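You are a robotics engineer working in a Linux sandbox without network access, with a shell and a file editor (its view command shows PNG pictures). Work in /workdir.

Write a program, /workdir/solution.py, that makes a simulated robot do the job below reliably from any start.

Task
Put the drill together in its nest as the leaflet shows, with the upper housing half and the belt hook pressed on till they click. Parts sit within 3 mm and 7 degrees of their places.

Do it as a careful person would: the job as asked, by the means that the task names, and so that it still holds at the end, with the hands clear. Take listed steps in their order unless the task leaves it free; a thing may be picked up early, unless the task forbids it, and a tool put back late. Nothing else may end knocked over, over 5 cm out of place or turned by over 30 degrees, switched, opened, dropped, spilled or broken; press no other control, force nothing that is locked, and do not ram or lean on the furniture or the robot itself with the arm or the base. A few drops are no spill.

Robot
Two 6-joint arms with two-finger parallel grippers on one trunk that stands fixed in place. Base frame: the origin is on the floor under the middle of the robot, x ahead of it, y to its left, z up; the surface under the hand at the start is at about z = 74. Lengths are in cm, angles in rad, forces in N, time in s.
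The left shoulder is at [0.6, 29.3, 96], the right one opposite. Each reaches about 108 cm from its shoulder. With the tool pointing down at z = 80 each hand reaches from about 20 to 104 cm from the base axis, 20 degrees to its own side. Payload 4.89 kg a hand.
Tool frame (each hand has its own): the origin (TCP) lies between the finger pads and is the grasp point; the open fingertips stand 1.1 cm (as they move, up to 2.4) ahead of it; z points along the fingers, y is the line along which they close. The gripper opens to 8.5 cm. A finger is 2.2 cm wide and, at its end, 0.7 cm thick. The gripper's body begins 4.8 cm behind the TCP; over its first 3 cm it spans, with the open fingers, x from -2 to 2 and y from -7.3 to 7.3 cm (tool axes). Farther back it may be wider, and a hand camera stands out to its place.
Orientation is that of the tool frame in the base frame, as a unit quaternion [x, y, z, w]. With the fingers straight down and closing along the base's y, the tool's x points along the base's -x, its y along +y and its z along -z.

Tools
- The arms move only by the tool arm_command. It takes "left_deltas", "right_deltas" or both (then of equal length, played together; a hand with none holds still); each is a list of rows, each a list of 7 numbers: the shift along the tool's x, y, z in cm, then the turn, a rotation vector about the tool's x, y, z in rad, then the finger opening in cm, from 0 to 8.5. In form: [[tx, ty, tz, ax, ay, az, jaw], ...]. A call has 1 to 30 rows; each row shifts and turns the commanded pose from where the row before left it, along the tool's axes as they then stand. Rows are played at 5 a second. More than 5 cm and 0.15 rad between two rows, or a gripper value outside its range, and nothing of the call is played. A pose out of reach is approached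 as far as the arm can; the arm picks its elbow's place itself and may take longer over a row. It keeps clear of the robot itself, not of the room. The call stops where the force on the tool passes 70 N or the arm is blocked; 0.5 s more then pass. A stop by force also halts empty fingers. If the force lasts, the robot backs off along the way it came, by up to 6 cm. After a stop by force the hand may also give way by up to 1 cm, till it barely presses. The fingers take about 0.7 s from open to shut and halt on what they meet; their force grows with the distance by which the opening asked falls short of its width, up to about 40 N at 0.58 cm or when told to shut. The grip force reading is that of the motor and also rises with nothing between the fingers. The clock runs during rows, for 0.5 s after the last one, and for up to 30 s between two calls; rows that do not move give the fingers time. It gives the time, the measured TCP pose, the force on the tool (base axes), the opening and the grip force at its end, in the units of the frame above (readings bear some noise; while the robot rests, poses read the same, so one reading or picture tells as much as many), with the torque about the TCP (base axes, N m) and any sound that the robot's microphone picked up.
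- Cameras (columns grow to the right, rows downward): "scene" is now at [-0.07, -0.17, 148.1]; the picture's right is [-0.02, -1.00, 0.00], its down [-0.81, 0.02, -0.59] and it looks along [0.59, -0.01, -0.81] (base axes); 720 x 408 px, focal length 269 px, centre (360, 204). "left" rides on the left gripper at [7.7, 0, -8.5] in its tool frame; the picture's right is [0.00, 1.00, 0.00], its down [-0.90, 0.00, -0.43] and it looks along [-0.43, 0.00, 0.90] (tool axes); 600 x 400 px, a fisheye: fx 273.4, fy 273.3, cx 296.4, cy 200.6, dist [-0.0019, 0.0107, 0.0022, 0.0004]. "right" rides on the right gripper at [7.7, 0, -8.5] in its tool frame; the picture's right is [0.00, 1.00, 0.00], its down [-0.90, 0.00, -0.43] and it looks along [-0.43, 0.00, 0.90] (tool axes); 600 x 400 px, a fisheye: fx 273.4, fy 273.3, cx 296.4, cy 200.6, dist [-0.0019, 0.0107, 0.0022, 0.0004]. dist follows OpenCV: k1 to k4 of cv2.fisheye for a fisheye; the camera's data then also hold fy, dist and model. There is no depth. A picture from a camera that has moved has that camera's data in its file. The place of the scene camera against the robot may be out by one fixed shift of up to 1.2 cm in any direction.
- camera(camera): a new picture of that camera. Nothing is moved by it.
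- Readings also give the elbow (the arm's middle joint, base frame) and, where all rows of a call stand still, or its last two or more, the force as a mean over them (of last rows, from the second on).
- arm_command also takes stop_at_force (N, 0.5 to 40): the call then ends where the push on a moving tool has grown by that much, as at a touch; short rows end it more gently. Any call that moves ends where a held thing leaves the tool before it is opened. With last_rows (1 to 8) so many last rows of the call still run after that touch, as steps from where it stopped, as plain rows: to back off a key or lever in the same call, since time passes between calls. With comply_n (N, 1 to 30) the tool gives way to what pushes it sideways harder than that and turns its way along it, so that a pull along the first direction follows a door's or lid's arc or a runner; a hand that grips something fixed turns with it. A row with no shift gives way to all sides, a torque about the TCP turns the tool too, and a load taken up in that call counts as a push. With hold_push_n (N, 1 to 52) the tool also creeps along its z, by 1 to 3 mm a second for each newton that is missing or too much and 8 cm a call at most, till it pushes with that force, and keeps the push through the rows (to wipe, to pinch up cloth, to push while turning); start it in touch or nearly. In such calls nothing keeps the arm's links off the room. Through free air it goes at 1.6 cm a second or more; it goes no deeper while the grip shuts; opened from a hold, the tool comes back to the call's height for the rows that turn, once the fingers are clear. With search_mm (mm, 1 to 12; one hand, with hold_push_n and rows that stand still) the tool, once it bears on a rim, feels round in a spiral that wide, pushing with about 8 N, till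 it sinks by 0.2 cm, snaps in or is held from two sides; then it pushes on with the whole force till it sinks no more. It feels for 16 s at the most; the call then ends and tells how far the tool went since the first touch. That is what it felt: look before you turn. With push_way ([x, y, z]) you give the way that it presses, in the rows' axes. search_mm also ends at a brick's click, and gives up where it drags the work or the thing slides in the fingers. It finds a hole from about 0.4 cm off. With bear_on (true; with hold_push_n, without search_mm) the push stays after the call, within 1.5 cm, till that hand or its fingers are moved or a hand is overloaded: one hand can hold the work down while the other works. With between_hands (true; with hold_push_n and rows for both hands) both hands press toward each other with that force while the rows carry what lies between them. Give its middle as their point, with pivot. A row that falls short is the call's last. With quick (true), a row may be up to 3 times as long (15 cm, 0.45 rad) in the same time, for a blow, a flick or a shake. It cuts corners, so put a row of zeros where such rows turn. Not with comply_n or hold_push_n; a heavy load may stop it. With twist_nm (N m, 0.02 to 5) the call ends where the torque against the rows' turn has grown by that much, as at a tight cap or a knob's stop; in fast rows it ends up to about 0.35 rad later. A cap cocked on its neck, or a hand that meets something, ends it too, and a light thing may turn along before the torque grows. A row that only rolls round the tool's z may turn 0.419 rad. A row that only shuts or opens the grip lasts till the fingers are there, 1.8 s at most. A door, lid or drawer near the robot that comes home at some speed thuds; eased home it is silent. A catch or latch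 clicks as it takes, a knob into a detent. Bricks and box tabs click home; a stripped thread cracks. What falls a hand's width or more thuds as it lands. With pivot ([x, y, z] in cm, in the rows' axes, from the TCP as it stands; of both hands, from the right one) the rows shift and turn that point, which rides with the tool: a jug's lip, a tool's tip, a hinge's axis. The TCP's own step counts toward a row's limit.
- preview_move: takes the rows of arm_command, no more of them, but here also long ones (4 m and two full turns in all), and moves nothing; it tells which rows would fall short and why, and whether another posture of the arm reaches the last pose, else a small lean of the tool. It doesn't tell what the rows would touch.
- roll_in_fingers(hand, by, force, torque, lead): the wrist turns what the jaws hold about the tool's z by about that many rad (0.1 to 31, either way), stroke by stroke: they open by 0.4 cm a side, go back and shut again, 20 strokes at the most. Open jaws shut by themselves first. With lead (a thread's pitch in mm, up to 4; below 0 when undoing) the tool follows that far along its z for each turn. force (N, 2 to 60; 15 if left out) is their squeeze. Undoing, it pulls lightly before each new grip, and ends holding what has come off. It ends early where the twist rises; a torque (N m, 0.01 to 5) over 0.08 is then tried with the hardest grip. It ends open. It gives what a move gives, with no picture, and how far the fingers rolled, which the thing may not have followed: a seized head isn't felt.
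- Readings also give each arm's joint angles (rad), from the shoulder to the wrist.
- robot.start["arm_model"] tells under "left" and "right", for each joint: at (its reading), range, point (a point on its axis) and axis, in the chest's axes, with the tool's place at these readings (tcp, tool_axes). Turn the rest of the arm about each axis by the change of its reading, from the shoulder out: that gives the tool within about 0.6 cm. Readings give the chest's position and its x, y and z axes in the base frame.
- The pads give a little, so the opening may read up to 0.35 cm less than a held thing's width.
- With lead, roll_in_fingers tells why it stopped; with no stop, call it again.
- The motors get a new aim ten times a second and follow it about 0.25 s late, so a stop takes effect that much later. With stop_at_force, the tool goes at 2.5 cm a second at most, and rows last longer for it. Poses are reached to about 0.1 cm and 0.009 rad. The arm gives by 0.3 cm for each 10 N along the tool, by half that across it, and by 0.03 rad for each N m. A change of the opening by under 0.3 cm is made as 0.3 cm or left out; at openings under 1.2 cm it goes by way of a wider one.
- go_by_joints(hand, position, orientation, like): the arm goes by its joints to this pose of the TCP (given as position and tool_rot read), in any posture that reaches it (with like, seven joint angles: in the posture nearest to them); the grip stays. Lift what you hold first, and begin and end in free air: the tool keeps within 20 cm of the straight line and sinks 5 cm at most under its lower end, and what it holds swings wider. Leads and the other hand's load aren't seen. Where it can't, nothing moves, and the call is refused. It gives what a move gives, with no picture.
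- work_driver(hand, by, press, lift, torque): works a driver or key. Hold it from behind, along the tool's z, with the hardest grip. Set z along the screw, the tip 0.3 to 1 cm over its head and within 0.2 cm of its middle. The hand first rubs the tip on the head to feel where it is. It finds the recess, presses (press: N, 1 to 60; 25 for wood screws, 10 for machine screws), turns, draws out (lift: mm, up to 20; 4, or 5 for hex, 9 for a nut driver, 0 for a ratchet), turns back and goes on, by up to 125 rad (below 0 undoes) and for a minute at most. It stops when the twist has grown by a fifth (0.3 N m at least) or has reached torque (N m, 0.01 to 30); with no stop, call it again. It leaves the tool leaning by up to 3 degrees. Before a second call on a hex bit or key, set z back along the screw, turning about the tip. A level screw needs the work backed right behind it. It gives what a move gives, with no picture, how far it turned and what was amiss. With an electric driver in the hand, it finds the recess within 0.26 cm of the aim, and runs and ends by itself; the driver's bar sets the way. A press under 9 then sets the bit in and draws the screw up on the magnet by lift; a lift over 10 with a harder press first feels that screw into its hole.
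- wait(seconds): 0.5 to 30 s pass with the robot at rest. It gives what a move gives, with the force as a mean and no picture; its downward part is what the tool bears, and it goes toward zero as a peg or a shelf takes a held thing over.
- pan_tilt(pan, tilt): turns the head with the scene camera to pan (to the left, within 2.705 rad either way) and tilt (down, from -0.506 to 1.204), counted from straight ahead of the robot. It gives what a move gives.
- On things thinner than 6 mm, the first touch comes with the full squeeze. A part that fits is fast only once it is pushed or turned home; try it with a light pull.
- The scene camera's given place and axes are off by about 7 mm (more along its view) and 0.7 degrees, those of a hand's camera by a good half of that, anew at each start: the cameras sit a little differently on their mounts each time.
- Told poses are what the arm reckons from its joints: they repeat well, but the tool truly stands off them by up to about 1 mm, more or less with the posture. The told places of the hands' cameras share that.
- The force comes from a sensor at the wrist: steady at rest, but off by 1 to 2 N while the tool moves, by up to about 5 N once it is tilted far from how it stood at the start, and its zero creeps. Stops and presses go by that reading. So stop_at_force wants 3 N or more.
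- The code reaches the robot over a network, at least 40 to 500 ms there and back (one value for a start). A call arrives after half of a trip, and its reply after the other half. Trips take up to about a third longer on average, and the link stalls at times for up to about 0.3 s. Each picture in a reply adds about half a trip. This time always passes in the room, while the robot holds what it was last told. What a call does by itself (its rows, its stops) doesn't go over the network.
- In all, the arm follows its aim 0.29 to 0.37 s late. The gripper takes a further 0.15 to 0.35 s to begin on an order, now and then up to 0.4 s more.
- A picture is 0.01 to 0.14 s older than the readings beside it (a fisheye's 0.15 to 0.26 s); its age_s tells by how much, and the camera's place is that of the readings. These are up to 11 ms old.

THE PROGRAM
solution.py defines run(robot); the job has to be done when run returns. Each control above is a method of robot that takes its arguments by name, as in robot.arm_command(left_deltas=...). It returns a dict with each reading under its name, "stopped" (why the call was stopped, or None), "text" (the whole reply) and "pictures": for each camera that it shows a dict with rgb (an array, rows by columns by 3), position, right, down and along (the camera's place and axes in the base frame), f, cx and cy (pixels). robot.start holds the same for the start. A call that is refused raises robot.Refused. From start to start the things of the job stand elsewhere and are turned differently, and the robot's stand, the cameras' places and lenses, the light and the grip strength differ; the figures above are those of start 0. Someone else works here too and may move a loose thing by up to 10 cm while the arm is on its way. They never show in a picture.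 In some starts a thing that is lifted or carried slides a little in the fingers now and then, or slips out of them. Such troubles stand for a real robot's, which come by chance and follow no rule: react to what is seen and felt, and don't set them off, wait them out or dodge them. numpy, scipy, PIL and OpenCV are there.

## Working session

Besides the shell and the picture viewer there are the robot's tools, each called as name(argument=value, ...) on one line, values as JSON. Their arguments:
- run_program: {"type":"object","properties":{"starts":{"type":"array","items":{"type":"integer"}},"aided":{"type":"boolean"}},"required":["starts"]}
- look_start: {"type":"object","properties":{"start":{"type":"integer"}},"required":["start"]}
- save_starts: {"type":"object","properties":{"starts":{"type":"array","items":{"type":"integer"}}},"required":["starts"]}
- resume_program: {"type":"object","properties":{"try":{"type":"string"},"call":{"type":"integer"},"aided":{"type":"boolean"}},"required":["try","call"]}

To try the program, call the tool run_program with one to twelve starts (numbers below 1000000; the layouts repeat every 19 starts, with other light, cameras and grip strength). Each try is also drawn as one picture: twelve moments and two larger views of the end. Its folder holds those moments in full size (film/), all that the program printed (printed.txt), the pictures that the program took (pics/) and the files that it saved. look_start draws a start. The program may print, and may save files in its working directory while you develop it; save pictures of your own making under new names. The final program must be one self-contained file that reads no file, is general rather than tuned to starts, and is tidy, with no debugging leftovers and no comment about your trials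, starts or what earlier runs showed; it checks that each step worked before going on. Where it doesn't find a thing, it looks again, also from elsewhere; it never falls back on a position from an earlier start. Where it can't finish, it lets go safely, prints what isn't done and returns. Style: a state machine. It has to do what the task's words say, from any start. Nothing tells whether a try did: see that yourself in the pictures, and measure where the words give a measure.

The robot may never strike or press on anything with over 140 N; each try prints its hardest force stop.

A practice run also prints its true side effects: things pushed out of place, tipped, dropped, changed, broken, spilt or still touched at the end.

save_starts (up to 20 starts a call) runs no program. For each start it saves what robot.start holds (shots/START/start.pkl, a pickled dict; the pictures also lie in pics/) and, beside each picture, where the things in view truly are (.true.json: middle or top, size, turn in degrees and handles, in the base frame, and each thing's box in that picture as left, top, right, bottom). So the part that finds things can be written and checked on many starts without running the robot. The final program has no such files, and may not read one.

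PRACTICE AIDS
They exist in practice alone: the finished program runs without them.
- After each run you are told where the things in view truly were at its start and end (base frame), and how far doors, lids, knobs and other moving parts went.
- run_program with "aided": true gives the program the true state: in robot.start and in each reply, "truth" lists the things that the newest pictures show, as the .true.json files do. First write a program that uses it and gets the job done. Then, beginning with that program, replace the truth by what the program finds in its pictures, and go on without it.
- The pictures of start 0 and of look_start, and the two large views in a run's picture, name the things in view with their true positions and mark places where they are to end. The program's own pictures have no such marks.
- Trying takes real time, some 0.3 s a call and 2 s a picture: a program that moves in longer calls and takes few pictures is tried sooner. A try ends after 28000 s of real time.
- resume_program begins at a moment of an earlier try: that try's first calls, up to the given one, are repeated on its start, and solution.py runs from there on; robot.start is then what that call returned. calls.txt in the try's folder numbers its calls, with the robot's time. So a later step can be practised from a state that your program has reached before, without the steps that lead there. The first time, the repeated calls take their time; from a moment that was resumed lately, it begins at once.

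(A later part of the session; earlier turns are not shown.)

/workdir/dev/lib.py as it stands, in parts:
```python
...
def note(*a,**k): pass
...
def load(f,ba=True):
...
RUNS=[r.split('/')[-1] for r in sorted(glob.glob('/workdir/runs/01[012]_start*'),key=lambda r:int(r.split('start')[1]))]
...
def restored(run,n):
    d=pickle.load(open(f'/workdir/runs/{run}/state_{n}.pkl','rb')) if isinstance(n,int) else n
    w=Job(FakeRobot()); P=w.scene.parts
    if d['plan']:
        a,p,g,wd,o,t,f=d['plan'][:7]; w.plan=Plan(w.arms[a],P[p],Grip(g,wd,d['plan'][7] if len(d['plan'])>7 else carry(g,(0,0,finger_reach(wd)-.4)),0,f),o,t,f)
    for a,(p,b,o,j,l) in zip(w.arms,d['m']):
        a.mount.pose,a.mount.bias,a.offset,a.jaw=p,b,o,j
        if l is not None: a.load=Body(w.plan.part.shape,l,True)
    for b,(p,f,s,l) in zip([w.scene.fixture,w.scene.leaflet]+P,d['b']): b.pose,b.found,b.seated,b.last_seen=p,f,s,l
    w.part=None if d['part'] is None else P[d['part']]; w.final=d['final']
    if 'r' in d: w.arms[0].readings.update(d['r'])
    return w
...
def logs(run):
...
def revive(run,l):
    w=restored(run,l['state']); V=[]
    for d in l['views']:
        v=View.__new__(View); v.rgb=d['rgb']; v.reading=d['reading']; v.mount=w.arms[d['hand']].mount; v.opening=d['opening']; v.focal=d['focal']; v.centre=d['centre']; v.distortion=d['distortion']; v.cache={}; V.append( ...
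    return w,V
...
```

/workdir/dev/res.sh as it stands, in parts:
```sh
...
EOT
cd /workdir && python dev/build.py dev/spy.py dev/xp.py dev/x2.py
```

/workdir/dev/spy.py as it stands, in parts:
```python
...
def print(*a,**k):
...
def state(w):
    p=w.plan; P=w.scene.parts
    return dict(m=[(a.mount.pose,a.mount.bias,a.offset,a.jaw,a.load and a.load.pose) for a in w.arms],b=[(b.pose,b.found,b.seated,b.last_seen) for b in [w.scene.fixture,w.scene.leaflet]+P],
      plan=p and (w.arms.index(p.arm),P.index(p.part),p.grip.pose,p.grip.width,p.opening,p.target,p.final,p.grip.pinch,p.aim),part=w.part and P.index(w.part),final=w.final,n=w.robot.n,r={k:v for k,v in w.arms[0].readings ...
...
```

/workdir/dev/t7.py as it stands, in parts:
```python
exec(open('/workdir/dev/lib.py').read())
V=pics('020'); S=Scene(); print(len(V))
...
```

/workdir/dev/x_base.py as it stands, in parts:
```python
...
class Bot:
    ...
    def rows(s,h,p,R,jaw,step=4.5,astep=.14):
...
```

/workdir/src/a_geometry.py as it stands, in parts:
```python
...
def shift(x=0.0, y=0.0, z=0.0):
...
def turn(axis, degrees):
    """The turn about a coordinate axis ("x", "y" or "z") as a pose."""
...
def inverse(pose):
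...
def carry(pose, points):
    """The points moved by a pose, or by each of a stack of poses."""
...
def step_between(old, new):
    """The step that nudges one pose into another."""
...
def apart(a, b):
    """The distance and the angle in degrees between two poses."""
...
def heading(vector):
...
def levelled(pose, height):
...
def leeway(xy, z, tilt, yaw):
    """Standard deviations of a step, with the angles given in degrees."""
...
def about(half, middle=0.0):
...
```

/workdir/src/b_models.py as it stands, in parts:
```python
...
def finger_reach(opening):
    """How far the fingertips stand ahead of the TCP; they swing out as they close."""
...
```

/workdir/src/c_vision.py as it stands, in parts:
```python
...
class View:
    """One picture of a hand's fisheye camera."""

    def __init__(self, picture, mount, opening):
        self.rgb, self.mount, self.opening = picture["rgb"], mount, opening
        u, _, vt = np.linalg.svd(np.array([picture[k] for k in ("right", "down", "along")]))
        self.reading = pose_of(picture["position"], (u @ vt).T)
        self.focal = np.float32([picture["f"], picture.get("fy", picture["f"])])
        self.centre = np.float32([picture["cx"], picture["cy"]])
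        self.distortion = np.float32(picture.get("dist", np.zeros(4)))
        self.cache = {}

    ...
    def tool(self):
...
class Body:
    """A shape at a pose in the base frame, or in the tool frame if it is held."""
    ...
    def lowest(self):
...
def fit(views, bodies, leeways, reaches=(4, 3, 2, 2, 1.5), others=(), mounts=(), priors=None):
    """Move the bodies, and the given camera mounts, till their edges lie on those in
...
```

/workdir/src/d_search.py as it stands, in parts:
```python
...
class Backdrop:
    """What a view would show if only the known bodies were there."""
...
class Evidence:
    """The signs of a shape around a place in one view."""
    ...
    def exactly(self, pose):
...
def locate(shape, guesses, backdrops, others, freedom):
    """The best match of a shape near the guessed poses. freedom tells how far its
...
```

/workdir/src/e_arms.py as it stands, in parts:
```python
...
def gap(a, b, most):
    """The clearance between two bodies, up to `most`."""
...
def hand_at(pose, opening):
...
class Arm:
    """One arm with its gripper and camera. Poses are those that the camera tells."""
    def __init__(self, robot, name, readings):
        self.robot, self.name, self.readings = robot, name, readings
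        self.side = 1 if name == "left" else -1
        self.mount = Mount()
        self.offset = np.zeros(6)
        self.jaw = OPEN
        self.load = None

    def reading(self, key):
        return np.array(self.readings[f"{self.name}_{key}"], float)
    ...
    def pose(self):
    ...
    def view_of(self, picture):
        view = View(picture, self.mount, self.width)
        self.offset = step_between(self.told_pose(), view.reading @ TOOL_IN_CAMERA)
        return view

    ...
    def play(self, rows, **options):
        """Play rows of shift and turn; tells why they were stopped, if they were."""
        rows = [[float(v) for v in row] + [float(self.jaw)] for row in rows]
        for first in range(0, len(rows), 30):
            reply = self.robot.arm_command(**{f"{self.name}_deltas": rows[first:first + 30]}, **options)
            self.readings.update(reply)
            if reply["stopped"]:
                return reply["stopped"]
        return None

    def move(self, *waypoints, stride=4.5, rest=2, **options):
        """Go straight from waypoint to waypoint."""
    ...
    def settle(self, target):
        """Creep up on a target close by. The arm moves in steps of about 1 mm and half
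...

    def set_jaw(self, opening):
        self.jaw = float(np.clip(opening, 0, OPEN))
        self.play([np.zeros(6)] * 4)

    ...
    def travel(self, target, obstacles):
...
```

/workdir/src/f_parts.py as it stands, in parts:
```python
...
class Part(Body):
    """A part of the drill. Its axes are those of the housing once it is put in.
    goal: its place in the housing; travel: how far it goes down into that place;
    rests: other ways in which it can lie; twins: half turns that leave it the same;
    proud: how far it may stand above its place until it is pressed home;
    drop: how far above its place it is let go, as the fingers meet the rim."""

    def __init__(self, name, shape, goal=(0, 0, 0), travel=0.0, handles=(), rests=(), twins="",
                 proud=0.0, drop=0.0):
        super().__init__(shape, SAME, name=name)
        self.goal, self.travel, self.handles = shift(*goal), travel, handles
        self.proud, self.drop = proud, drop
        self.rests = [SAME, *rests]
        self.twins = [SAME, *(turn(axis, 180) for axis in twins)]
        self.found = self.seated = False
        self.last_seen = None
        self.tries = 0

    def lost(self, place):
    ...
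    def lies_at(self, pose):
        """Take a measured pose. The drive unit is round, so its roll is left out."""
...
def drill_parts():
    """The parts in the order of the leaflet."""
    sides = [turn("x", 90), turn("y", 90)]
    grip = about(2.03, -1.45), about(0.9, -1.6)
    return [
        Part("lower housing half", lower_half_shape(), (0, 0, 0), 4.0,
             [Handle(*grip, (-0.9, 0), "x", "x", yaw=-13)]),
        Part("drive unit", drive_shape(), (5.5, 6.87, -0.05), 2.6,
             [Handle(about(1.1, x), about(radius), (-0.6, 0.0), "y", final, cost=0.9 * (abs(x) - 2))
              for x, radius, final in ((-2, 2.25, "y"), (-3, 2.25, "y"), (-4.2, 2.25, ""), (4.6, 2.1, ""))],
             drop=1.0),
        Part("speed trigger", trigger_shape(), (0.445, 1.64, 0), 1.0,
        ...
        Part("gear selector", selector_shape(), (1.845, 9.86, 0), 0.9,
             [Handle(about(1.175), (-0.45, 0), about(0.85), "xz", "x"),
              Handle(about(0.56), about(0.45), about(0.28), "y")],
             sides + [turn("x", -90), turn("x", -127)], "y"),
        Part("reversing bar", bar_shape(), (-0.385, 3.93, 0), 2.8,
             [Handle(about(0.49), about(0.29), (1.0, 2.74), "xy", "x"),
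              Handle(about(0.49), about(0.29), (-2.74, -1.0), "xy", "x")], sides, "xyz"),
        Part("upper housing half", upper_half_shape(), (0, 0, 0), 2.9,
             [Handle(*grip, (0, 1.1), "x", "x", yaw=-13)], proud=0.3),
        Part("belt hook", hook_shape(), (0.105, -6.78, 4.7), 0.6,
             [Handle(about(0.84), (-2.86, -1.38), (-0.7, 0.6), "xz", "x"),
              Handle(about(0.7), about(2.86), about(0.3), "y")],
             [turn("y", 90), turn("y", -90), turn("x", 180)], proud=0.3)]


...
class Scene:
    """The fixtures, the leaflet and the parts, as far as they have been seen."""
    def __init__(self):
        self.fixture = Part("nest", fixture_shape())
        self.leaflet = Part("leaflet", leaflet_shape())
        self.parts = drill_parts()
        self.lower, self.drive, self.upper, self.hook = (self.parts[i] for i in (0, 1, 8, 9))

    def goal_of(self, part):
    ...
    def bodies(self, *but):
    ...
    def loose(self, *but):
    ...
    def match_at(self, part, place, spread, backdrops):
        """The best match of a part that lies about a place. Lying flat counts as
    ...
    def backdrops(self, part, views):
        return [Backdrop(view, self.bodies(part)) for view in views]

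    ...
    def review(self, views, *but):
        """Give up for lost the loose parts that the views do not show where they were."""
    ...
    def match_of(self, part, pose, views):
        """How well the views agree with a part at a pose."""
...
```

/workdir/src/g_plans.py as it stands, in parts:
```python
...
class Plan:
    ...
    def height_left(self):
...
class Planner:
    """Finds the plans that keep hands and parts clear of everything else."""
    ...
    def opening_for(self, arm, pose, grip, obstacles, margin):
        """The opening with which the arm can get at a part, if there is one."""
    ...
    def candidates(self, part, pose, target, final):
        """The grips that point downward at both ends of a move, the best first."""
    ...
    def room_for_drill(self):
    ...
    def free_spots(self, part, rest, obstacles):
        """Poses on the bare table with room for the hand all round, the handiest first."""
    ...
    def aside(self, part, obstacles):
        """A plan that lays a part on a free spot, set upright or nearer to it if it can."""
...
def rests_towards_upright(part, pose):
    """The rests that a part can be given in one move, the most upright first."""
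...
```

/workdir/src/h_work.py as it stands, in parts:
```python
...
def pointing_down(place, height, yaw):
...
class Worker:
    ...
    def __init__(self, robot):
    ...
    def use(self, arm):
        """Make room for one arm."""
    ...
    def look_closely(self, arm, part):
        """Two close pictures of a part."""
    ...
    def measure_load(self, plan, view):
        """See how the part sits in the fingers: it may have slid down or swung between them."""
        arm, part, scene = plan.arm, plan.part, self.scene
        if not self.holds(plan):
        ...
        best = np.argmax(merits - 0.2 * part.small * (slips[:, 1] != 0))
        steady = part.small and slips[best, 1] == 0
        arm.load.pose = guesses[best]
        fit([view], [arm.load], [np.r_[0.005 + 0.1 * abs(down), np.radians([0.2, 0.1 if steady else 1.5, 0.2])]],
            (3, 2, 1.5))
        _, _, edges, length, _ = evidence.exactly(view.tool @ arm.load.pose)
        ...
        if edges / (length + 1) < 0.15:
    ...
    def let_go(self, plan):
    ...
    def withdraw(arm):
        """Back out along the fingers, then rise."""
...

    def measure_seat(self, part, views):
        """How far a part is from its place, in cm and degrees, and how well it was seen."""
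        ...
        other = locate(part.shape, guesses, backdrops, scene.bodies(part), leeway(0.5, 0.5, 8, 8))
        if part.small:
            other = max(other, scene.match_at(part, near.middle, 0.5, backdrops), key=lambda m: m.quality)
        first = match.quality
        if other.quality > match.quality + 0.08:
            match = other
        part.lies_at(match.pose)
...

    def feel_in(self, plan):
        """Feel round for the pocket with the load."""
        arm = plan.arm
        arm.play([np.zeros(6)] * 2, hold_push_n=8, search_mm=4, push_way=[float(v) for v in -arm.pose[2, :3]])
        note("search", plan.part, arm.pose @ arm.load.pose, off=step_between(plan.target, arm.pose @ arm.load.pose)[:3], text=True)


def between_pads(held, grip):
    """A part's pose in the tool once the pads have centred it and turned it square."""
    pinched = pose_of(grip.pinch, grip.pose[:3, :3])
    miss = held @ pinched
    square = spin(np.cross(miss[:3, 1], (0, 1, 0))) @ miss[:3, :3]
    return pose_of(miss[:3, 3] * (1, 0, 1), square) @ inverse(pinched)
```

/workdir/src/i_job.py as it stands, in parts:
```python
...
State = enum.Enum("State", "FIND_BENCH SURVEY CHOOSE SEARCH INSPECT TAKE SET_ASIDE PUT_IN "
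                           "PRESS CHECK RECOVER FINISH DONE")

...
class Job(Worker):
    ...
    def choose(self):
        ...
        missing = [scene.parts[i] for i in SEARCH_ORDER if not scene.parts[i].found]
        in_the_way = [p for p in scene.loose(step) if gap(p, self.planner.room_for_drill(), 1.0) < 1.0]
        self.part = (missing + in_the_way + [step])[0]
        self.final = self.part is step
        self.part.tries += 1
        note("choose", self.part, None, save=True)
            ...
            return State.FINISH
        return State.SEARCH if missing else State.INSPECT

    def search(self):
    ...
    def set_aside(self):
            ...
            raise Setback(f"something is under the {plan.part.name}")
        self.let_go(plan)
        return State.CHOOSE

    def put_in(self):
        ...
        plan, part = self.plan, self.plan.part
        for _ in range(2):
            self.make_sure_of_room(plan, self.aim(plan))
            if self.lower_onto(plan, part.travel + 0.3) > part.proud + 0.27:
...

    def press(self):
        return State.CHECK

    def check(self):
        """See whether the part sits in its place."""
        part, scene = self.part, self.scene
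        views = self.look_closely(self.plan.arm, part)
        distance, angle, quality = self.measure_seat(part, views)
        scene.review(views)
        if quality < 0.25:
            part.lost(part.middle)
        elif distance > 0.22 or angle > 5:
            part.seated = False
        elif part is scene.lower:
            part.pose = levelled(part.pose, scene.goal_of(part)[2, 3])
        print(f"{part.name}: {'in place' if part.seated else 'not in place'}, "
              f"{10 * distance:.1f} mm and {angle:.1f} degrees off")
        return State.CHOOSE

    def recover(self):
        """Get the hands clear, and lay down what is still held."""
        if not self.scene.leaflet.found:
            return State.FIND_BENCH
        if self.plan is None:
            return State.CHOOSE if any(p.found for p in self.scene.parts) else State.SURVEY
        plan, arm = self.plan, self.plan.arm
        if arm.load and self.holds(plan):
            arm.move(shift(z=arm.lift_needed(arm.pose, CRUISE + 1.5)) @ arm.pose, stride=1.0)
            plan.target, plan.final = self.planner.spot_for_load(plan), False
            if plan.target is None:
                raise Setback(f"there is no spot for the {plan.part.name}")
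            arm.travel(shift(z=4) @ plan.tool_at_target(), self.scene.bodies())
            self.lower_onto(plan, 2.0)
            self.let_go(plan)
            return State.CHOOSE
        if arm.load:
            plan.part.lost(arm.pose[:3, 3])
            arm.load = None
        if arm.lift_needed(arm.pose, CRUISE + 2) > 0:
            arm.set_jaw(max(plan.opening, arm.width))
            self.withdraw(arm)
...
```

View /workdir/v/a.png

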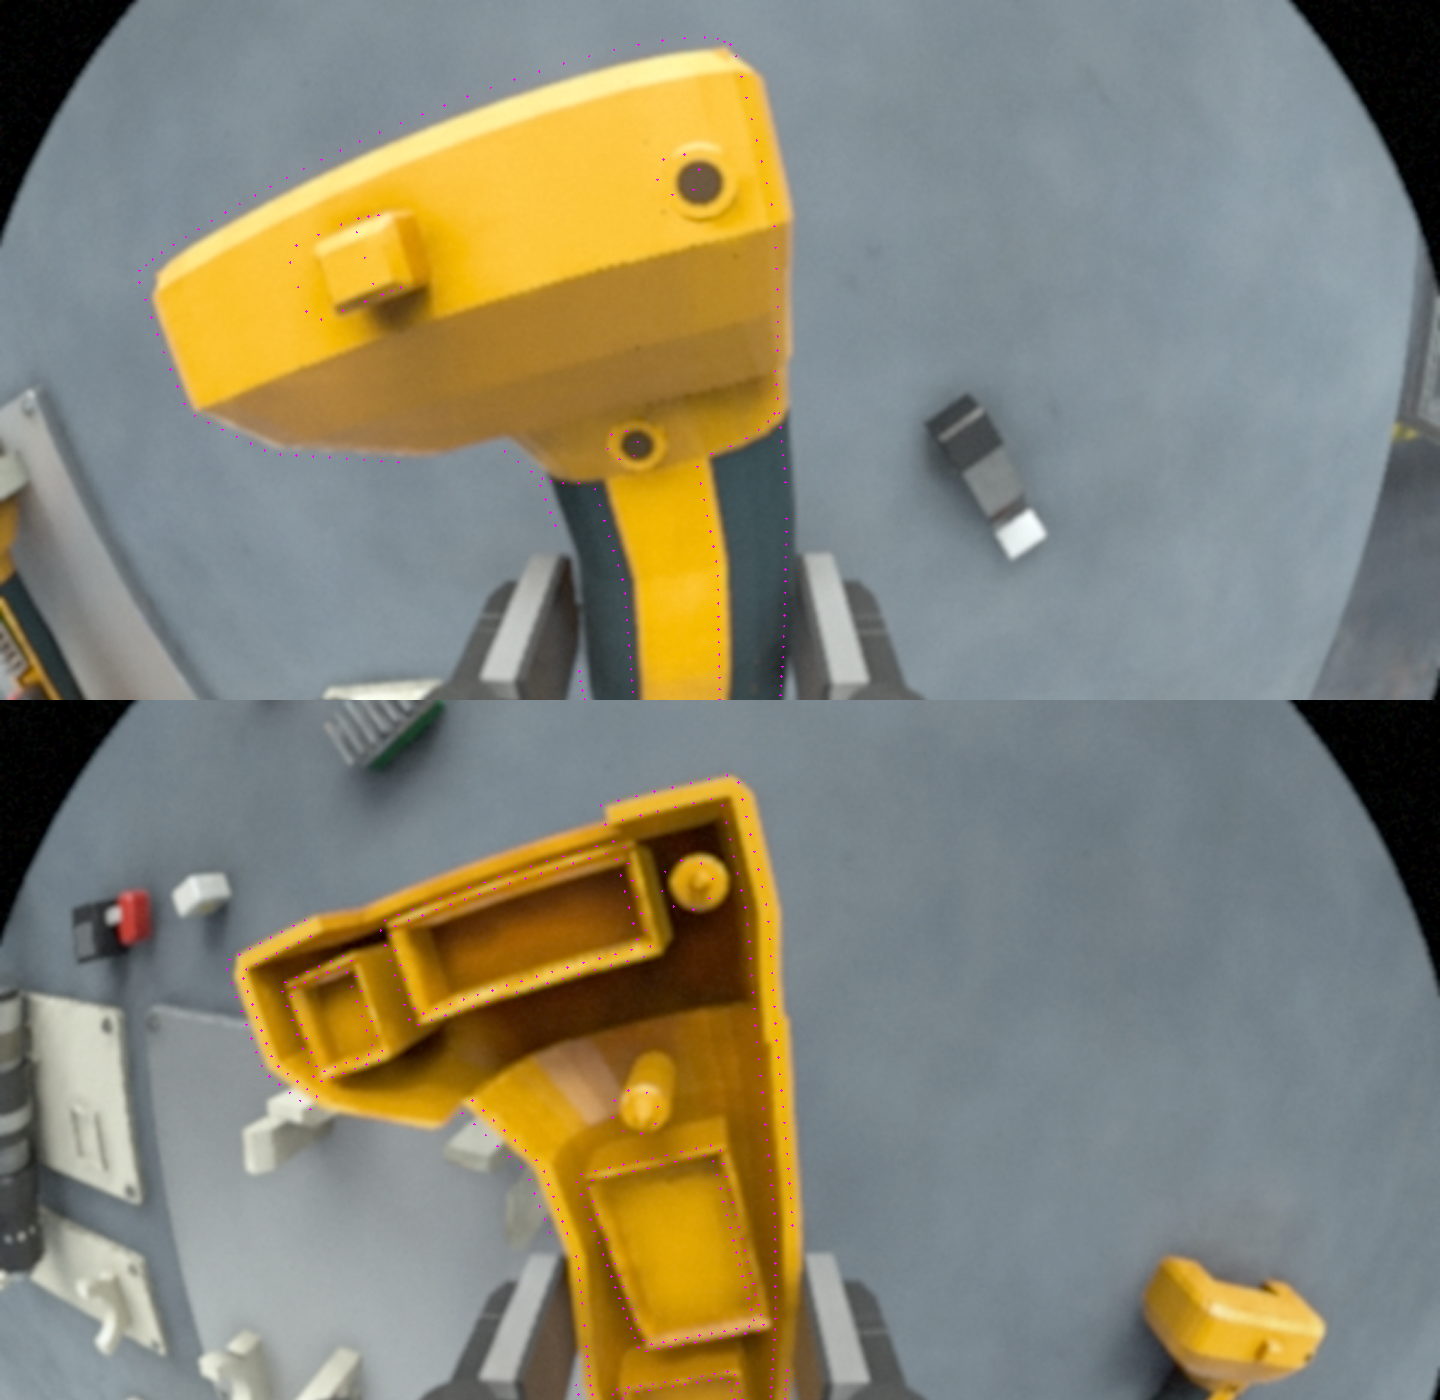

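```bash
cd /workdir; export OMP_NUM_THREADS=1; cat > dev/t14.py <<'EOF'
from lib import *
for f in sorted(glob.glob('runs/0*/views.pkl')):
  run=f.split('/')[1]
  try: L=logs(run)
  except Exception as e: print(run,e); continue
  for l in L:
    if l['tag']=='in hand' and 'housing' in l['name']:
        try: w,V=revive(run,l)
        except Exception as e: print(run,'x',e); continue
        v=V[0]; p=w.plan.part; g=w.plan.grip
        e=inverse(g.pose)
        b=Body(p.shape,e,True)
        fit([v],[b],[np.r_[.1,.2,.15,np.radians([1.5,1.5,2])]],(8,6,5,4,3,2,2,1.5))
        ev=Evidence(Backdrop(v,[]),p.shape,carry(v.tool@e,p.shape.middle),p.shape.radius+2)
        q=lambda x:(lambda r:r[2]/(r[3]+1))(ev.exactly(v.tool@x))
        H=p.handles[0].pose
        d=step_between(e@H,b.pose@H); t=l['truth'][p.name]
        print(run,l['n'],p.name[:5],'hand',w.plan.arm.name[0],'x.y',g.pose[1,0].round(1),'w',round(v.opening,2),'d',d[:3],np.degrees(d[3:]).round(1),'q',round(q(e),2),round(q(b.pose),2),'e-t',carry(v.tool@b.pose,p.shape.middle)-t['centre'],t['tilt'],round(np.degrees(np.arccos((v.tool@b.pose)[2,2])),1))
EOF
python dev/t14.py
```

```text
014_start0 57 lower hand l x.y -1.0 w 4.28 d [ 0.068  0.15  -0.043] [ 1.1 -0.  -0.4] q 0.32 0.61 e-t [ 0.02  -0.004  0.02 ] 1 0.7
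014_start0 61 lower hand l x.y -1.0 w 4.28 d [ 0.077  0.15  -0.048] [ 1.1 -0.  -0.3] q 0.31 0.61 e-t [-0.009  0.048  0.018] 1 1.0
014_start0 72 lower hand l x.y -1.0 w 4.23 d [0.012 0.13  0.055] [-0.1  4.6  0.4] q 0.21 0.35 e-t [ 0.247 -0.007  0.109] 9 4.3
015_start0 59 lower hand l x.y -1.0 w 4.28 d [0.021 0.144 0.013] [ 1.7 -0.3  0.1] q 0.31 0.61 e-t [0.022 0.072 0.044] 1 1.2
015_start0 63 lower hand l x.y -1.0 w 4.28 d [0.021 0.144 0.008] [ 1.5 -0.3  0.2] q 0.32 0.61 e-t [0.028 0.004 0.049] 2 1.5
019_start19 57 lower hand l x.y -1.0 w 4.28 d [0.039 0.136 0.022] [ 0.7  0.1 -0.1] q 0.37 0.69 e-t [-0.003 -0.002 -0.075] 1 0.5
019_start19 59 lower hand l x.y -1.0 w 4.28 d [0.04  0.136 0.022] [ 0.8  0.  -0.1] q 0.36 0.67 e-t [-0.033  0.018 -0.032] 1 1.1
021_start30 79 lower hand l x.y -1.0 w 4.29 d [-0.017  0.137  0.019] [0.5 0.3 0.1] q 0.34 0.66 e-t [-0.101 -0.14  -0.03 ] 6 5.7
021_start30 81 lower hand l x.y -1.0 w 4.29 d [-0.012  0.132  0.011] [0.4 0.2 0.1] q 0.34 0.66 e-t [-0.154 -0.091  0.03 ] 1 0.5
022_start30 309 upper hand l x.y -1.0 w 4.26 d [-0.098  0.146  0.175] [-0.5 -0.7  0.5] q 0.16 0.77 e-t [ 0.092 -0.187 -0.052] 0 0.7
022_start30 313 upper hand l x.y -1.0 w 4.26 d [-0.095  0.148  0.177] [-0.5 -0.5  0.6] q 0.15 0.75 e-t [-0.018 -0.114 -0.059] 2 2.4
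```

```bash
cd /workdir; export OMP_NUM_THREADS=1; cat > dev/t15.py <<'EOF'
from lib import *
for run in ('019_start19','022_start30'):
  for l in logs(run):
    if l['tag'] in('seat',):
        w,V=revive(run,l); S=w.scene
        print(l['n'],l['name'][:8],' '.join(f"{p.name.split()[-1][:4]}:{m.quality:.2f}/{m.share:.1f}" for p in S.parts if p.seated for m in [S.match_of(p,p.pose,V)]))
EOF
time python dev/t15.py; cat src/a_geometry.py | sed -n 1,130p
```

```text
71 lower ho half:0.86/1.0
99 drive un half:0.77/0.5 unit:0.54/1.0
129 speed tr half:0.71/0.7 unit:0.41/0.9 trig:0.68/1.0
260 motor co half:0.71/0.6 unit:0.23/0.7 trig:0.47/1.0 cont:0.65/1.0
291 terminal half:0.70/0.5 unit:0.11/0.5 trig:0.35/0.9 cont:0.63/1.0 bloc:0.84/0.9
416 lamp mod half:0.65/0.5 unit:0.18/0.5 trig:0.47/0.9 cont:0.69/1.0 bloc:0.79/0.9 modu:0.43/0.9
466 lamp mod half:0.68/0.5 unit:0.17/0.5 trig:0.45/1.0 cont:0.62/1.0 bloc:0.64/0.9 modu:0.70/1.0
538 lamp mod half:0.67/0.5 unit:0.21/0.5 trig:0.42/1.0 cont:0.65/1.0 bloc:0.56/0.9 modu:0.71/1.0
593 lamp mod half:0.68/0.5 unit:0.21/0.5 trig:0.42/0.9 cont:0.61/1.0 bloc:0.75/0.9 modu:0.77/1.0
128 drive un half:0.72/0.6 unit:0.52/1.0
156 speed tr half:0.66/0.6 unit:0.50/0.9 trig:0.68/1.0
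181 motor co half:0.68/0.6 unit:0.43/0.6 trig:0.51/1.0 cont:0.66/1.0
206 terminal half:0.67/0.6 unit:0.42/0.6 trig:0.51/0.9 cont:0.65/1.0 bloc:0.65/0.9
234 lamp mod half:0.54/0.5 unit:0.51/0.5 trig:0.47/1.0 cont:0.48/0.9 bloc:0.64/0.9 modu:0.63/1.0
260 gear sel half:0.65/0.4 unit:0.50/0.9 trig:0.81/0.9 cont:0.26/0.5 bloc:0.16/0.3 modu:0.11/0.4 sele:0.62/0.9
291 reversin half:0.58/0.5 unit:0.40/1.0 trig:0.53/1.0 cont:0.41/1.0 bloc:0.18/0.9 modu:0.19/0.8 sele:0.37/0.7 bar:0.53/0.8
328 upper ho half:0.20/0.0 unit:0.43/0.3 trig:0.62/0.3 cont:0.00/0.0 bloc:-0.43/0.2 modu:-0.25/0.1 sele:0.32/0.1 bar:0.27/0.3 half:0.66/1.0
359 belt hoo half:0.15/0.1 unit:0.26/0.3 trig:0.35/0.3 cont:0.00/0.0 bloc:0.00/0.0 modu:0.00/0.0 sele:0.00/0.0 bar:0.13/0.2 half:0.60/0.9 hook:0.64/1.0
import enum
import functools
import itertools

import cv2
import numpy as np
from scipy.spatial.transform import Rotation

# ----------------------------------------------------------------------------
# Geometry. Lengths are in cm; a pose is a 4 x 4 matrix.
# ----------------------------------------------------------------------------

UP = np.array([0.0, 0.0, 1.0])
TABLE = 74.0


def unit(v):
    v = np.asarray(v, float)
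    return v / (np.linalg.norm(v, axis=-1, keepdims=True) + 1e-12)


def pose_of(position=(0, 0, 0), rotation=None):
    pose = np.eye(4)
    pose[:3, 3] = position
    if rotation is not None:
        pose[:3, :3] = rotation
    return pose


def shift(x=0.0, y=0.0, z=0.0):
    return pose_of((x, y, z))


def turn(axis, degrees):
    """The turn about a coordinate axis ("x", "y" or "z") as a pose."""
    i = "xyz".index(axis)
    j, k = (i + 1) % 3, (i + 2) % 3
    cos, sin = np.cos(np.radians(degrees)), np.sin(np.radians(degrees))
    pose = np.eye(4)
    pose[j, j], pose[j, k], pose[k, j], pose[k, k] = cos, -sin, sin, cos
    return pose


def spin(vector):
    return Rotation.from_rotvec(vector).as_matrix()


def inverse(pose):
    return np.linalg.inv(pose)


def carry(pose, points):
    """The points moved by a pose, or by each of a stack of poses."""
    points = np.asarray(points)
    if pose.ndim == 2:
        return points @ pose[:3, :3].T + pose[:3, 3]
    return points @ pose[:, :3, :3].transpose(0, 2, 1) + pose[:, None, :3, 3]


def nudged(pose, step):
    """The pose shifted by step[:3] and turned about its origin by step[3:]."""
    return pose_of(pose[:3, 3] + step[:3], spin(step[3:]) @ pose[:3, :3])


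def step_between(old, new):
    """The step that nudges one pose into another."""
    change = Rotation.from_matrix(new[:3, :3] @ old[:3, :3].T)
    return np.r_[new[:3, 3] - old[:3, 3], change.as_rotvec()]


def apart(a, b):
    """The distance and the angle in degrees between two poses."""
    step = step_between(a, b)
    return np.linalg.norm(step[:3]), np.degrees(np.linalg.norm(step[3:]))


def between(a, b, count):
    """Evenly spaced poses from a to b, without a."""
    step = step_between(a, b)
    return [nudged(a, step * (i + 1) / count) for i in range(count)]


def heading(vector):
    return np.degrees(np.arctan2(vector[1], vector[0]))


def levelled(pose, height):
    return shift(*pose[:2, 3], height) @ turn("z", heading(pose[:3, 0]))


def leeway(xy, z, tilt, yaw):
    """Standard deviations of a step, with the angles given in degrees."""
    return np.r_[xy, xy, z, np.radians([tilt, tilt, yaw])]


# ----------------------------------------------------------------------------
# Shapes: unions of convex solids, with the edges and colours that they show.
# ----------------------------------------------------------------------------

class Solid:
    """A convex solid between two rings of corners."""

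    def __init__(self, low, high, colour, smooth=False, shown=True, rings=(True, True)):
        low, high = np.array(low, float), np.array(high, float)
        self.colour, self.shown = colour, shown
        self.corners = np.vstack([low, high])
        count = len(low)
        self.faces = [low, high] + [
            np.array([low[i - 1], low[i], high[i], high[i - 1]]) for i in range(count)]
        middle = self.corners.mean(0)
        normals = unit([np.cross(f, np.roll(f, -1, 0)).sum(0) for f in self.faces])
        centres = np.array([f.mean(0) for f in self.faces])
        self.normals = normals * np.sign(((centres - middle) * normals).sum(1))[:, None]
        self.offsets = (centres * self.normals).sum(1)
        self.edges = []
        for i in range(count):
            side, beside = self.normals[2 + i], self.normals[2 + (i + 1) % count]
            self.edges.append((low[i], high[i], side, beside, smooth))
            self.edges += [(ring[i - 1], ring[i], self.normals[end], side, False)
                           for end, ring in enumerate((low, high)) if rings[end]]


def prism(outline, start, end, colour, axis=2, **kind):
    """A convex outline drawn out along a coordinate axis."""
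    outline = np.array(outline, float)
    return Solid(np.insert(outline, axis, start, 1), np.insert(outline, axis, end, 1),
                 colour, **kind)


def rectangle(xs, ys):
real	0m19.782s
user	0m18.683s
sys	0m0.293s
```

```bash
cd /workdir; export OMP_NUM_THREADS=1; python - <<'EOF'
def sub(p,a,b):
    s=open(p).read(); assert s.count(a)==1,(p,a,s.count(a)); open(p,'w').write(s.replace(a,b))
f='src/f_parts.py'
sub(f,"grip = about(2.03, -1.45), about(0.9, -1.6)","grip = about(2.13, -1.31), about(0.9, -1.63)")
sub(f,'''    proud: how far it may stand above its place until it is pressed home;
''','''    proud: how far it stands above its place until it is pressed home, at its press_spot;
''')
sub(f,"proud=0.0, drop=0.0):","proud=0.0, press_spot=None, drop=0.0):")
sub(f,"self.proud, self.drop = proud, drop","self.proud, self.press_spot, self.drop = proud, press_spot, drop")
sub(f,"self.found = self.seated = False\n        self.last_seen = None","self.found = self.seated = self.clicked = False\n        self.last_seen = None")
sub(f,'''yaw=-13)], proud=0.3),''','''yaw=-13)], proud=0.3, press_spot=(-1.1, -0.4, 2.3)),''')
sub(f,'''turn("x", 180)], proud=0.3)]''','''turn("x", 180)], proud=0.45, press_spot=(0, -2.12, 0.6))]''')
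sub(f,"return [Backdrop(view, self.bodies(part)) for view in views]","return [Backdrop(view, self.bodies(part) + view.loads) for view in views]")
sub('src/c_vision.py','''    def __init__(self, picture, mount, opening):
        self.rgb, self.mount, self.opening = picture["rgb"], mount, opening
''','''    def __init__(self, picture, mount, opening, loads=()):
        self.rgb, self.mount, self.opening, self.loads = picture["rgb"], mount, opening, list(loads)
''')
e='src/e_arms.py'
sub(e,"view = View(picture, self.mount, self.width)","view = View(picture, self.mount, self.width, [self.load] if self.load else [])")
sub(e,"        self.load = None\n","        self.load = None\n        self.clicked = False\n")
sub(e,"            self.readings.update(reply)\n","            self.readings.update(reply)\n            self.clicked |= any(sound in str(reply.get(\"heard\")) for sound in (\"snap\", \"click\"))\n")
h='src/h_work.py'
s=open(h).read()
a=s.index("    def measure_seat("); b=s.index("def between_pads")
s=s[:a]+'''    def feel_in(self, plan):
        """Feel round for the pocket with the load."""
        plan.arm.push(8, rows=2, search_mm=4)
        note("search", plan.part, plan.arm.pose @ plan.arm.load.pose, off=step_between(plan.target, plan.arm.pose @ plan.arm.load.pose)[:3], text=True)

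    # Pressing

    @staticmethod
    def push_home(arm):
        """Push harder and harder till there is a click."""
        for force in (14, 25, 35):
            if not arm.clicked:
                arm.push(force, rows=10)
        return arm.clicked

    def push_with_fingertips(self, arm, part):
        """Press on a part from above with the fingers shut; tells whether it clicked."""
        spot = carry(part.pose, part.press_spot)
        self.use(arm)
        arm.set_jaw(0)
        tools = [pointing_down(spot, spot[2] + finger_reach(0) + 1, heading(part.pose[:3, 0]) + yaw)
                 for yaw in (90, -90)]
        tool = max(tools, key=arm.ease)
        arm.travel(shift(z=2) @ tool, self.scene.bodies())
        arm.clicked = False
        arm.move(tool)
        arm.settle(tool)
        touched = arm.move(shift(z=-2) @ arm.pose, stride=0.2, stop_at_force=6)
        clicked = bool(touched) and self.push_home(arm)
        self.withdraw(arm)
        return clicked

    # Checking

    def sits_right(self, part, views):
        """Measure a part at its place; tells whether it sits as it should."""
        scene = self.scene
        if part is not scene.lower and gap(scene.upper, scene.lower, 1) >= 1:
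            fit(views, [scene.lower], [leeway(0.1, 0.001, 0.01, 0.4)], (3, 2, 1.5), scene.bodies(scene.lower))
        goal = min((scene.goal_of(part) @ twin for twin in part.twins), key=lambda pose: apart(pose, part.pose)[1])
        near = Body(part.shape, goal)
        fit(views, [near], [leeway(0.15, 0.1, 2, 2)], (4, 3, 2, 2, 1.5), scene.bodies(part))
        match = scene.match_of(part, near.pose, views)
        first = match.quality
        if match.quality < 0.6:
            guesses = np.array([shift(x, y, z) @ goal for x in (-0.3, 0, 0.3) for y in (-0.3, 0, 0.3)
                                for z in (0, 0.4, 0.8)])
            backdrops = scene.backdrops(part, views)
            others = [locate(part.shape, guesses, backdrops, scene.bodies(part), leeway(0.5, 0.5, 8, 8))]
            others += [scene.match_at(part, near.middle, 0.5, backdrops)] if part.small else []
            other = max(others, key=lambda other: other.quality)
            match = other if other.quality > match.quality + 0.1 else match
        part.lies_at(match.pose)
        distance, angle = min((apart(part.pose @ twin, goal) for twin in part.twins), key=lambda off: off[1])
        note("seat", part, part.pose, off=(inverse(scene.goal_of(part)) @ part.pose)[:3, 3], angle=angle, q=first, q2=match.quality, views=views)
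        if match.quality < 0.3:
            part.lost(part.middle)
            return False
        return distance < 0.25 + part.proud and angle < 6


'''+s[b:]
open(h,'w').write(s)
sub(h,'''np.r_[0.005 + 0.1 * abs(down), np.radians([0.2, 0.1 if steady else 1.5, 0.2])]],
            (3, 2, 1.5))''','''freedom], (3, 2, 1.5))''')
sub(h,'''        steady = part.small and slips[best, 1] == 0
''','''        if part.small:
            freedom = np.r_[0.005 + 0.1 * abs(down), np.radians([0.2, 1.5 if slips[best, 1] else 0.1, 0.2])]
        else:
            freedom = np.r_[0.03 + 0.1 * abs(down), np.radians([0.5, 1.5, 0.5])]
''')
sub(e,'''    def set_jaw(self''','''    def push(self, force, rows, **options):
        """Bear down with a force for some rows."""
        self.play([np.zeros(6)] * rows, hold_push_n=force, push_way=(-self.pose[2, :3]).tolist(), **options)

    def set_jaw(self''')
j='src/i_job.py'
s=open(j).read()
a=s.index("    def press(self):"); b=s.index("    def recover(self):")
s=s[:a]+'''    def press(self):
        """Press the load home, feeling round for its seat if a straight push brings no click."""
        plan = self.plan
        note("prepress", plan.part, None, save=True)
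        if not self.push_home(plan.arm):
            plan.arm.move(shift(z=1.2) @ plan.arm.pose, stride=0.4)
            plan.arm.push(30, rows=2, search_mm=3)
            note("search", plan.part, plan.arm.pose @ plan.arm.load.pose, off=step_between(plan.target, plan.arm.pose @ plan.arm.load.pose)[:3], text=True)
        plan.part.clicked = plan.arm.clicked
        note("pressed", plan.part, None, left=plan.height_left(), clicked=plan.arm.clicked)
        self.let_go(plan)
        return State.CHECK

    def press_again(self):
        """Press with the fingertips on a part that sits right but has not clicked."""
        self.part.clicked = self.push_with_fingertips(self.plan.arm, self.part)
        return State.CHECK if self.part.clicked else State.CHOOSE

    def check(self):
        """See whether the part sits in its place, and is fast if it has to be."""
        part, scene = self.part, self.scene
        views = self.look_closely(self.plan.arm, part)
        sits = self.sits_right(part, views)
        part.seated = part.clicked if part.proud else sits
        if part.clicked and not sits:
            part.lies_at(scene.goal_of(part))
        if part is scene.lower and sits:
            part.pose = levelled(part.pose, scene.goal_of(part)[2, 3])
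        scene.review(views)
        print(f"{part.name}: {'in place' if part.seated else 'not in place yet'}")
        return State.PRESS_AGAIN if sits and not part.seated else State.CHOOSE

    def look_inside(self):
        """Make sure that the inner parts still sit right before the housing is closed."""
        scene, arm = self.scene, self.plan.arm
        views = self.look_closely(arm, scene.lower)
        for part in scene.inner:
            part.seated = self.sits_right(part, views) or self.sits_right(part, self.look_closely(arm, part))
        return State.INSPECT if all(part.seated for part in scene.inner) else State.CHOOSE

'''+s[b:]
open(j,'w').write(s)
sub(j,'"PRESS CHECK RECOVER FINISH DONE"','"PRESS PRESS_AGAIN CHECK LOOK_INSIDE RECOVER FINISH DONE"')
sub(j,'''        in_the_way = [p for p in scene.loose(step) if gap(p, self.planner.room_for_drill(), 1.0) < 1.0]
        self.part = (missing + in_the_way + [step])[0]
        self.final = self.part is step
''','''        in_the_way = [p for p in scene.loose() if (p is not step or p is scene.upper)
                      and gap(p, self.planner.room_for_drill(), 1.0) < 1.0]
        self.part = (missing + in_the_way + [step])[0]
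        self.final = not missing and not in_the_way
''')
sub(j,'''        return State.SEARCH if missing else State.INSPECT
''','''        if missing:
            return State.SEARCH
        return State.LOOK_INSIDE if self.final and step is scene.upper else State.INSPECT
''')
sub(j,'''        for _ in range(2):
            self.make_sure''','''        plan.arm.clicked = False
        for _ in range(2):
            self.make_sure''')
sub(j,'''                self.let_go(plan)
                part.seated = True
''','''                self.let_go(plan)
''')
sub(f,"self.lower, self.drive, self.upper, self.hook = (self.parts[i] for i in (0, 1, 8, 9))","self.lower, *self.inner, self.upper, self.hook = self.parts")
sub('dev/lib.py',"v.cache={};","v.cache={}; v.loads=[];")
sub('dev/spy.py',"(b.pose,b.found,b.seated,b.last_seen) for b","(b.pose,b.found,b.seated,b.last_seen) for b") 
sub('dev/spy.py',"    w.part=None if d['part']","    for b in P[8:]: b.clicked=b.seated\n    w.part=None if d['part']")
EOF
grep -n "scene.drive\|\.drive" src/*.py; cat > dev/t16.py <<'EOF'
from lib import *
S=Scene(); O={**pickle.load(open('v/close0.pkl','rb')),**pickle.load(open('v/close1.pkl','rb'))}
R={f'{h}_grip_width':8.5 for h in('left','right')}; A=[Arm(None,h,R) for h in('left','right')]; P=Planner(S,A)
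r=RUNS[17]
V=load(r); T=V[-1].truth; S.fixture.found=S.leaflet.found=True; S.fixture.pose=V[0].F.copy(); S.fixture.pose[2,3]=74
t=T['leaflet']; S.leaflet.pose=shift(*t['centre'][:2],74)@turn('z',t['yaw'])
for p in S.parts: p.lies_at(O[r,p.name][0]); p.seated=False
p=S.parts[6]; print(p.pose,T[p.name]); ob=S.bodies(p)
for it in range(2):
  for rest in rests_towards_upright(p,p.pose):
    print('rest',rest[2,:3]); spots=next(P.free_spots(p,rest,ob))
    for tw in p.twins:
        C=P.candidates(p,p.pose,spots[0]@tw,False); print(len(C))
        for w,g in C[:12]:
            a,b=p.pose@g.pose,spots[0]@tw@g.pose
            print('  ',round(w,2),g.width,np.degrees(np.arccos(-a[2,2])).round(),np.degrees(np.arccos(-b[2,2])).round(),hand_at(a,g.width).lowest().round(2),hand_at(b,g.width+.7).lowest().round(2),[P.opening_for(arm,p.pose,g,ob,.15) for arm in A])
  p.lies_at(P.aside(p,ob).target)
EOF
python dev/t16.py
```

```text
[[-0.13  -0.118 -0.984 51.803]
 [-0.988 -0.066  0.138  1.129]
 [-0.081  0.991 -0.108 74.864]
 [ 0.     0.     0.     1.   ]] {'name': 'gear selector', 'centre': [51.7, 1.0, 74.5], 'size': [2.4, 0.9, 1.8], 'yaw': 82.0, 'tilt': 90, 'foot_top_z': [74.0, 74.9]}
rest [-0.  0. -1.]
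30
   -2.09 2.35 24.0 60.0 73.86 71.99 [None, None]
   -2.09 2.35 24.0 60.0 73.86 74.25 [None, None]
   -2.14 2.35 39.0 45.0 73.88 74.17 [None, None]
   -2.14 2.35 39.0 45.0 73.88 74.17 [None, None]
   -2.23 2.35 54.0 30.0 73.96 74.18 [None, None]
   -2.23 2.35 54.0 30.0 73.24 74.18 [None, None]
   -2.39 2.35 24.0 60.0 73.97 74.31 [None, None]
   -2.39 2.35 24.0 60.0 73.97 72.05 [None, None]
   -2.39 2.35 39.0 45.0 73.97 74.25 [None, None]
   -2.39 2.35 39.0 45.0 73.97 74.25 [None, None]
   -2.43 2.35 54.0 30.0 73.31 74.29 [None, None]
   -2.43 2.35 54.0 30.0 74.03 74.29 [None, None]
2
   -2.94 2.35 51.0 45.0 73.73 74.34 [None, None]
   -2.94 2.35 51.0 45.0 73.84 74.34 [None, None]
rest [-0.  1. -0.]
84
   -0.65 1.7 8.0 0.0 74.35 74.22 [None, None]
   -0.65 1.7 8.0 0.0 74.35 74.22 [None, None]
   -0.97 2.35 8.0 0.0 74.34 74.23 [np.float64(3.95), np.float64(3.95)]
   -0.97 2.35 8.0 0.0 74.34 74.23 [np.float64(3.95), np.float64(3.95)]
   -1.05 1.7 8.0 0.0 74.32 74.22 [None, None]
   -1.05 1.7 8.0 0.0 74.39 74.22 [None, None]
   -1.05 1.7 8.0 0.0 74.32 74.22 [None, None]
   -1.05 1.7 8.0 0.0 74.39 74.22 [None, None]
   -1.26 2.35 8.0 0.0 74.38 74.23 [None, None]
   -1.26 2.35 8.0 0.0 74.3 74.23 [np.float64(3.95), np.float64(3.95)]
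   -1.26 2.35 8.0 0.0 74.38 74.23 [None, None]
   -1.26 2.35 8.0 0.0 74.3 74.23 [np.float64(3.95), np.float64(3.95)]
84
   -0.65 1.7 8.0 0.0 74.35 74.22 [None, None]
   -0.65 1.7 8.0 0.0 74.35 74.22 [None, None]
   -0.97 2.35 8.0 0.0 74.34 74.23 [np.float64(3.95), np.float64(3.95)]
   -0.97 2.35 8.0 0.0 74.34 74.23 [np.float64(3.95), np.float64(3.95)]
   -1.05 1.7 8.0 0.0 74.32 74.22 [None, None]
   -1.05 1.7 8.0 0.0 74.39 74.22 [None, None]
   -1.05 1.7 8.0 0.0 74.32 74.22 [None, None]
   -1.05 1.7 8.0 0.0 74.39 74.22 [None, None]
   -1.26 2.35 8.0 0.0 74.38 74.23 [None, None]
   -1.26 2.35 8.0 0.0 74.3 74.23 [np.float64(3.95), np.float64(3.95)]
   -1.26 2.35 8.0 0.0 74.38 74.23 [None, None]
   -1.26 2.35 8.0 0.0 74.3 74.23 [np.float64(3.95), np.float64(3.95)]
rest [0. 0. 1.]
18
   -2.3 2.35 60.0 30.0 73.65 74.18 [None, None]
   -2.3 2.35 60.0 30.0 71.41 74.18 [None, None]
   -2.47 2.35 45.0 45.0 73.6 74.25 [None, None]
   -2.47 2.35 45.0 45.0 73.6 74.25 [None, None]
   -2.5 2.35 60.0 30.0 73.71 74.29 [None, None]
   -2.5 2.35 60.0 30.0 71.47 74.29 [None, None]
   -2.75 2.35 60.0 30.0 71.53 74.39 [None, None]
   -2.75 2.35 60.0 30.0 73.77 74.39 [None, None]
   -2.86 2.35 45.0 45.0 73.68 74.34 [None, None]
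   -2.86 2.35 45.0 45.0 73.68 74.34 [None, None]
   -2.86 2.35 60.0 30.0 71.73 74.14 [None, None]
   -2.86 2.35 60.0 30.0 73.97 74.14 [None, None]
18
   -2.3 2.35 60.0 30.0 73.65 74.18 [None, None]
   -2.3 2.35 60.0 30.0 71.41 74.18 [None, None]
   -2.47 2.35 45.0 45.0 73.6 74.25 [None, None]
   -2.47 2.35 45.0 45.0 73.6 74.25 [None, None]
   -2.5 2.35 60.0 30.0 71.47 74.29 [None, None]
   -2.5 2.35 60.0 30.0 73.71 74.29 [None, None]
   -2.75 2.35 60.0 30.0 71.53 74.39 [None, None]
   -2.75 2.35 60.0 30.0 73.77 74.39 [None, None]
   -2.86 2.35 45.0 45.0 73.68 74.34 [None, None]
   -2.86 2.35 45.0 45.0 73.68 74.34 [None, None]
   -2.86 2.35 60.0 30.0 73.97 74.14 [None, None]
   -2.86 2.35 60.0 30.0 71.73 74.14 [None, None]
rest [0. 1. 0.]
84
   -0.55 1.7 0.0 0.0 74.19 74.22 [np.float64(3.3), np.float64(3.3)]
   -0.55 1.7 0.0 0.0 74.19 74.22 [np.float64(3.3), np.float64(3.3)]
   -0.88 2.35 0.0 0.0 74.19 74.23 [np.float64(3.95), np.float64(3.95)]
   -0.88 2.35 0.0 0.0 74.19 74.23 [np.float64(3.95), np.float64(3.95)]
   -0.95 1.7 0.0 0.0 74.19 74.22 [np.float64(3.3), np.float64(3.3)]
   -0.95 1.7 0.0 0.0 74.19 74.22 [np.float64(3.3), np.float64(3.3)]
   -0.95 1.7 0.0 0.0 74.19 74.22 [np.float64(3.3), np.float64(3.3)]
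   -0.95 1.7 0.0 0.0 74.19 74.22 [np.float64(3.3), np.float64(3.3)]
   -1.17 2.35 0.0 0.0 74.19 74.23 [np.float64(3.95), np.float64(3.95)]
   -1.17 2.35 0.0 0.0 74.19 74.23 [np.float64(3.95), np.float64(3.95)]
   -1.17 2.35 0.0 0.0 74.19 74.23 [np.float64(3.95), np.float64(3.95)]
   -1.17 2.35 0.0 0.0 74.19 74.23 [np.float64(3.95), np.float64(3.95)]
84
   -0.55 1.7 0.0 0.0 74.19 74.22 [np.float64(3.3), np.float64(3.3)]
   -0.55 1.7 0.0 0.0 74.19 74.22 [np.float64(3.3), np.float64(3.3)]
   -0.88 2.35 0.0 0.0 74.19 74.23 [np.float64(3.95), np.float64(3.95)]
   -0.88 2.35 0.0 0.0 74.19 74.23 [np.float64(3.95), np.float64(3.95)]
   -0.95 1.7 0.0 0.0 74.19 74.22 [np.float64(3.3), np.float64(3.3)]
   -0.95 1.7 0.0 0.0 74.19 74.22 [np.float64(3.3), np.float64(3.3)]
   -0.95 1.7 0.0 0.0 74.19 74.22 [np.float64(3.3), np.float64(3.3)]
   -0.95 1.7 0.0 0.0 74.19 74.22 [np.float64(3.3), np.float64(3.3)]
   -1.17 2.35 0.0 0.0 74.19 74.23 [np.float64(3.95), np.float64(3.95)]
   -1.17 2.35 0.0 0.0 74.19 74.23 [np.float64(3.95), np.float64(3.95)]
   -1.17 2.35 0.0 0.0 74.19 74.23 [np.float64(3.95), np.float64(3.95)]
   -1.17 2.35 0.0 0.0 74.19 74.23 [np.float64(3.95), np.float64(3.95)]
```

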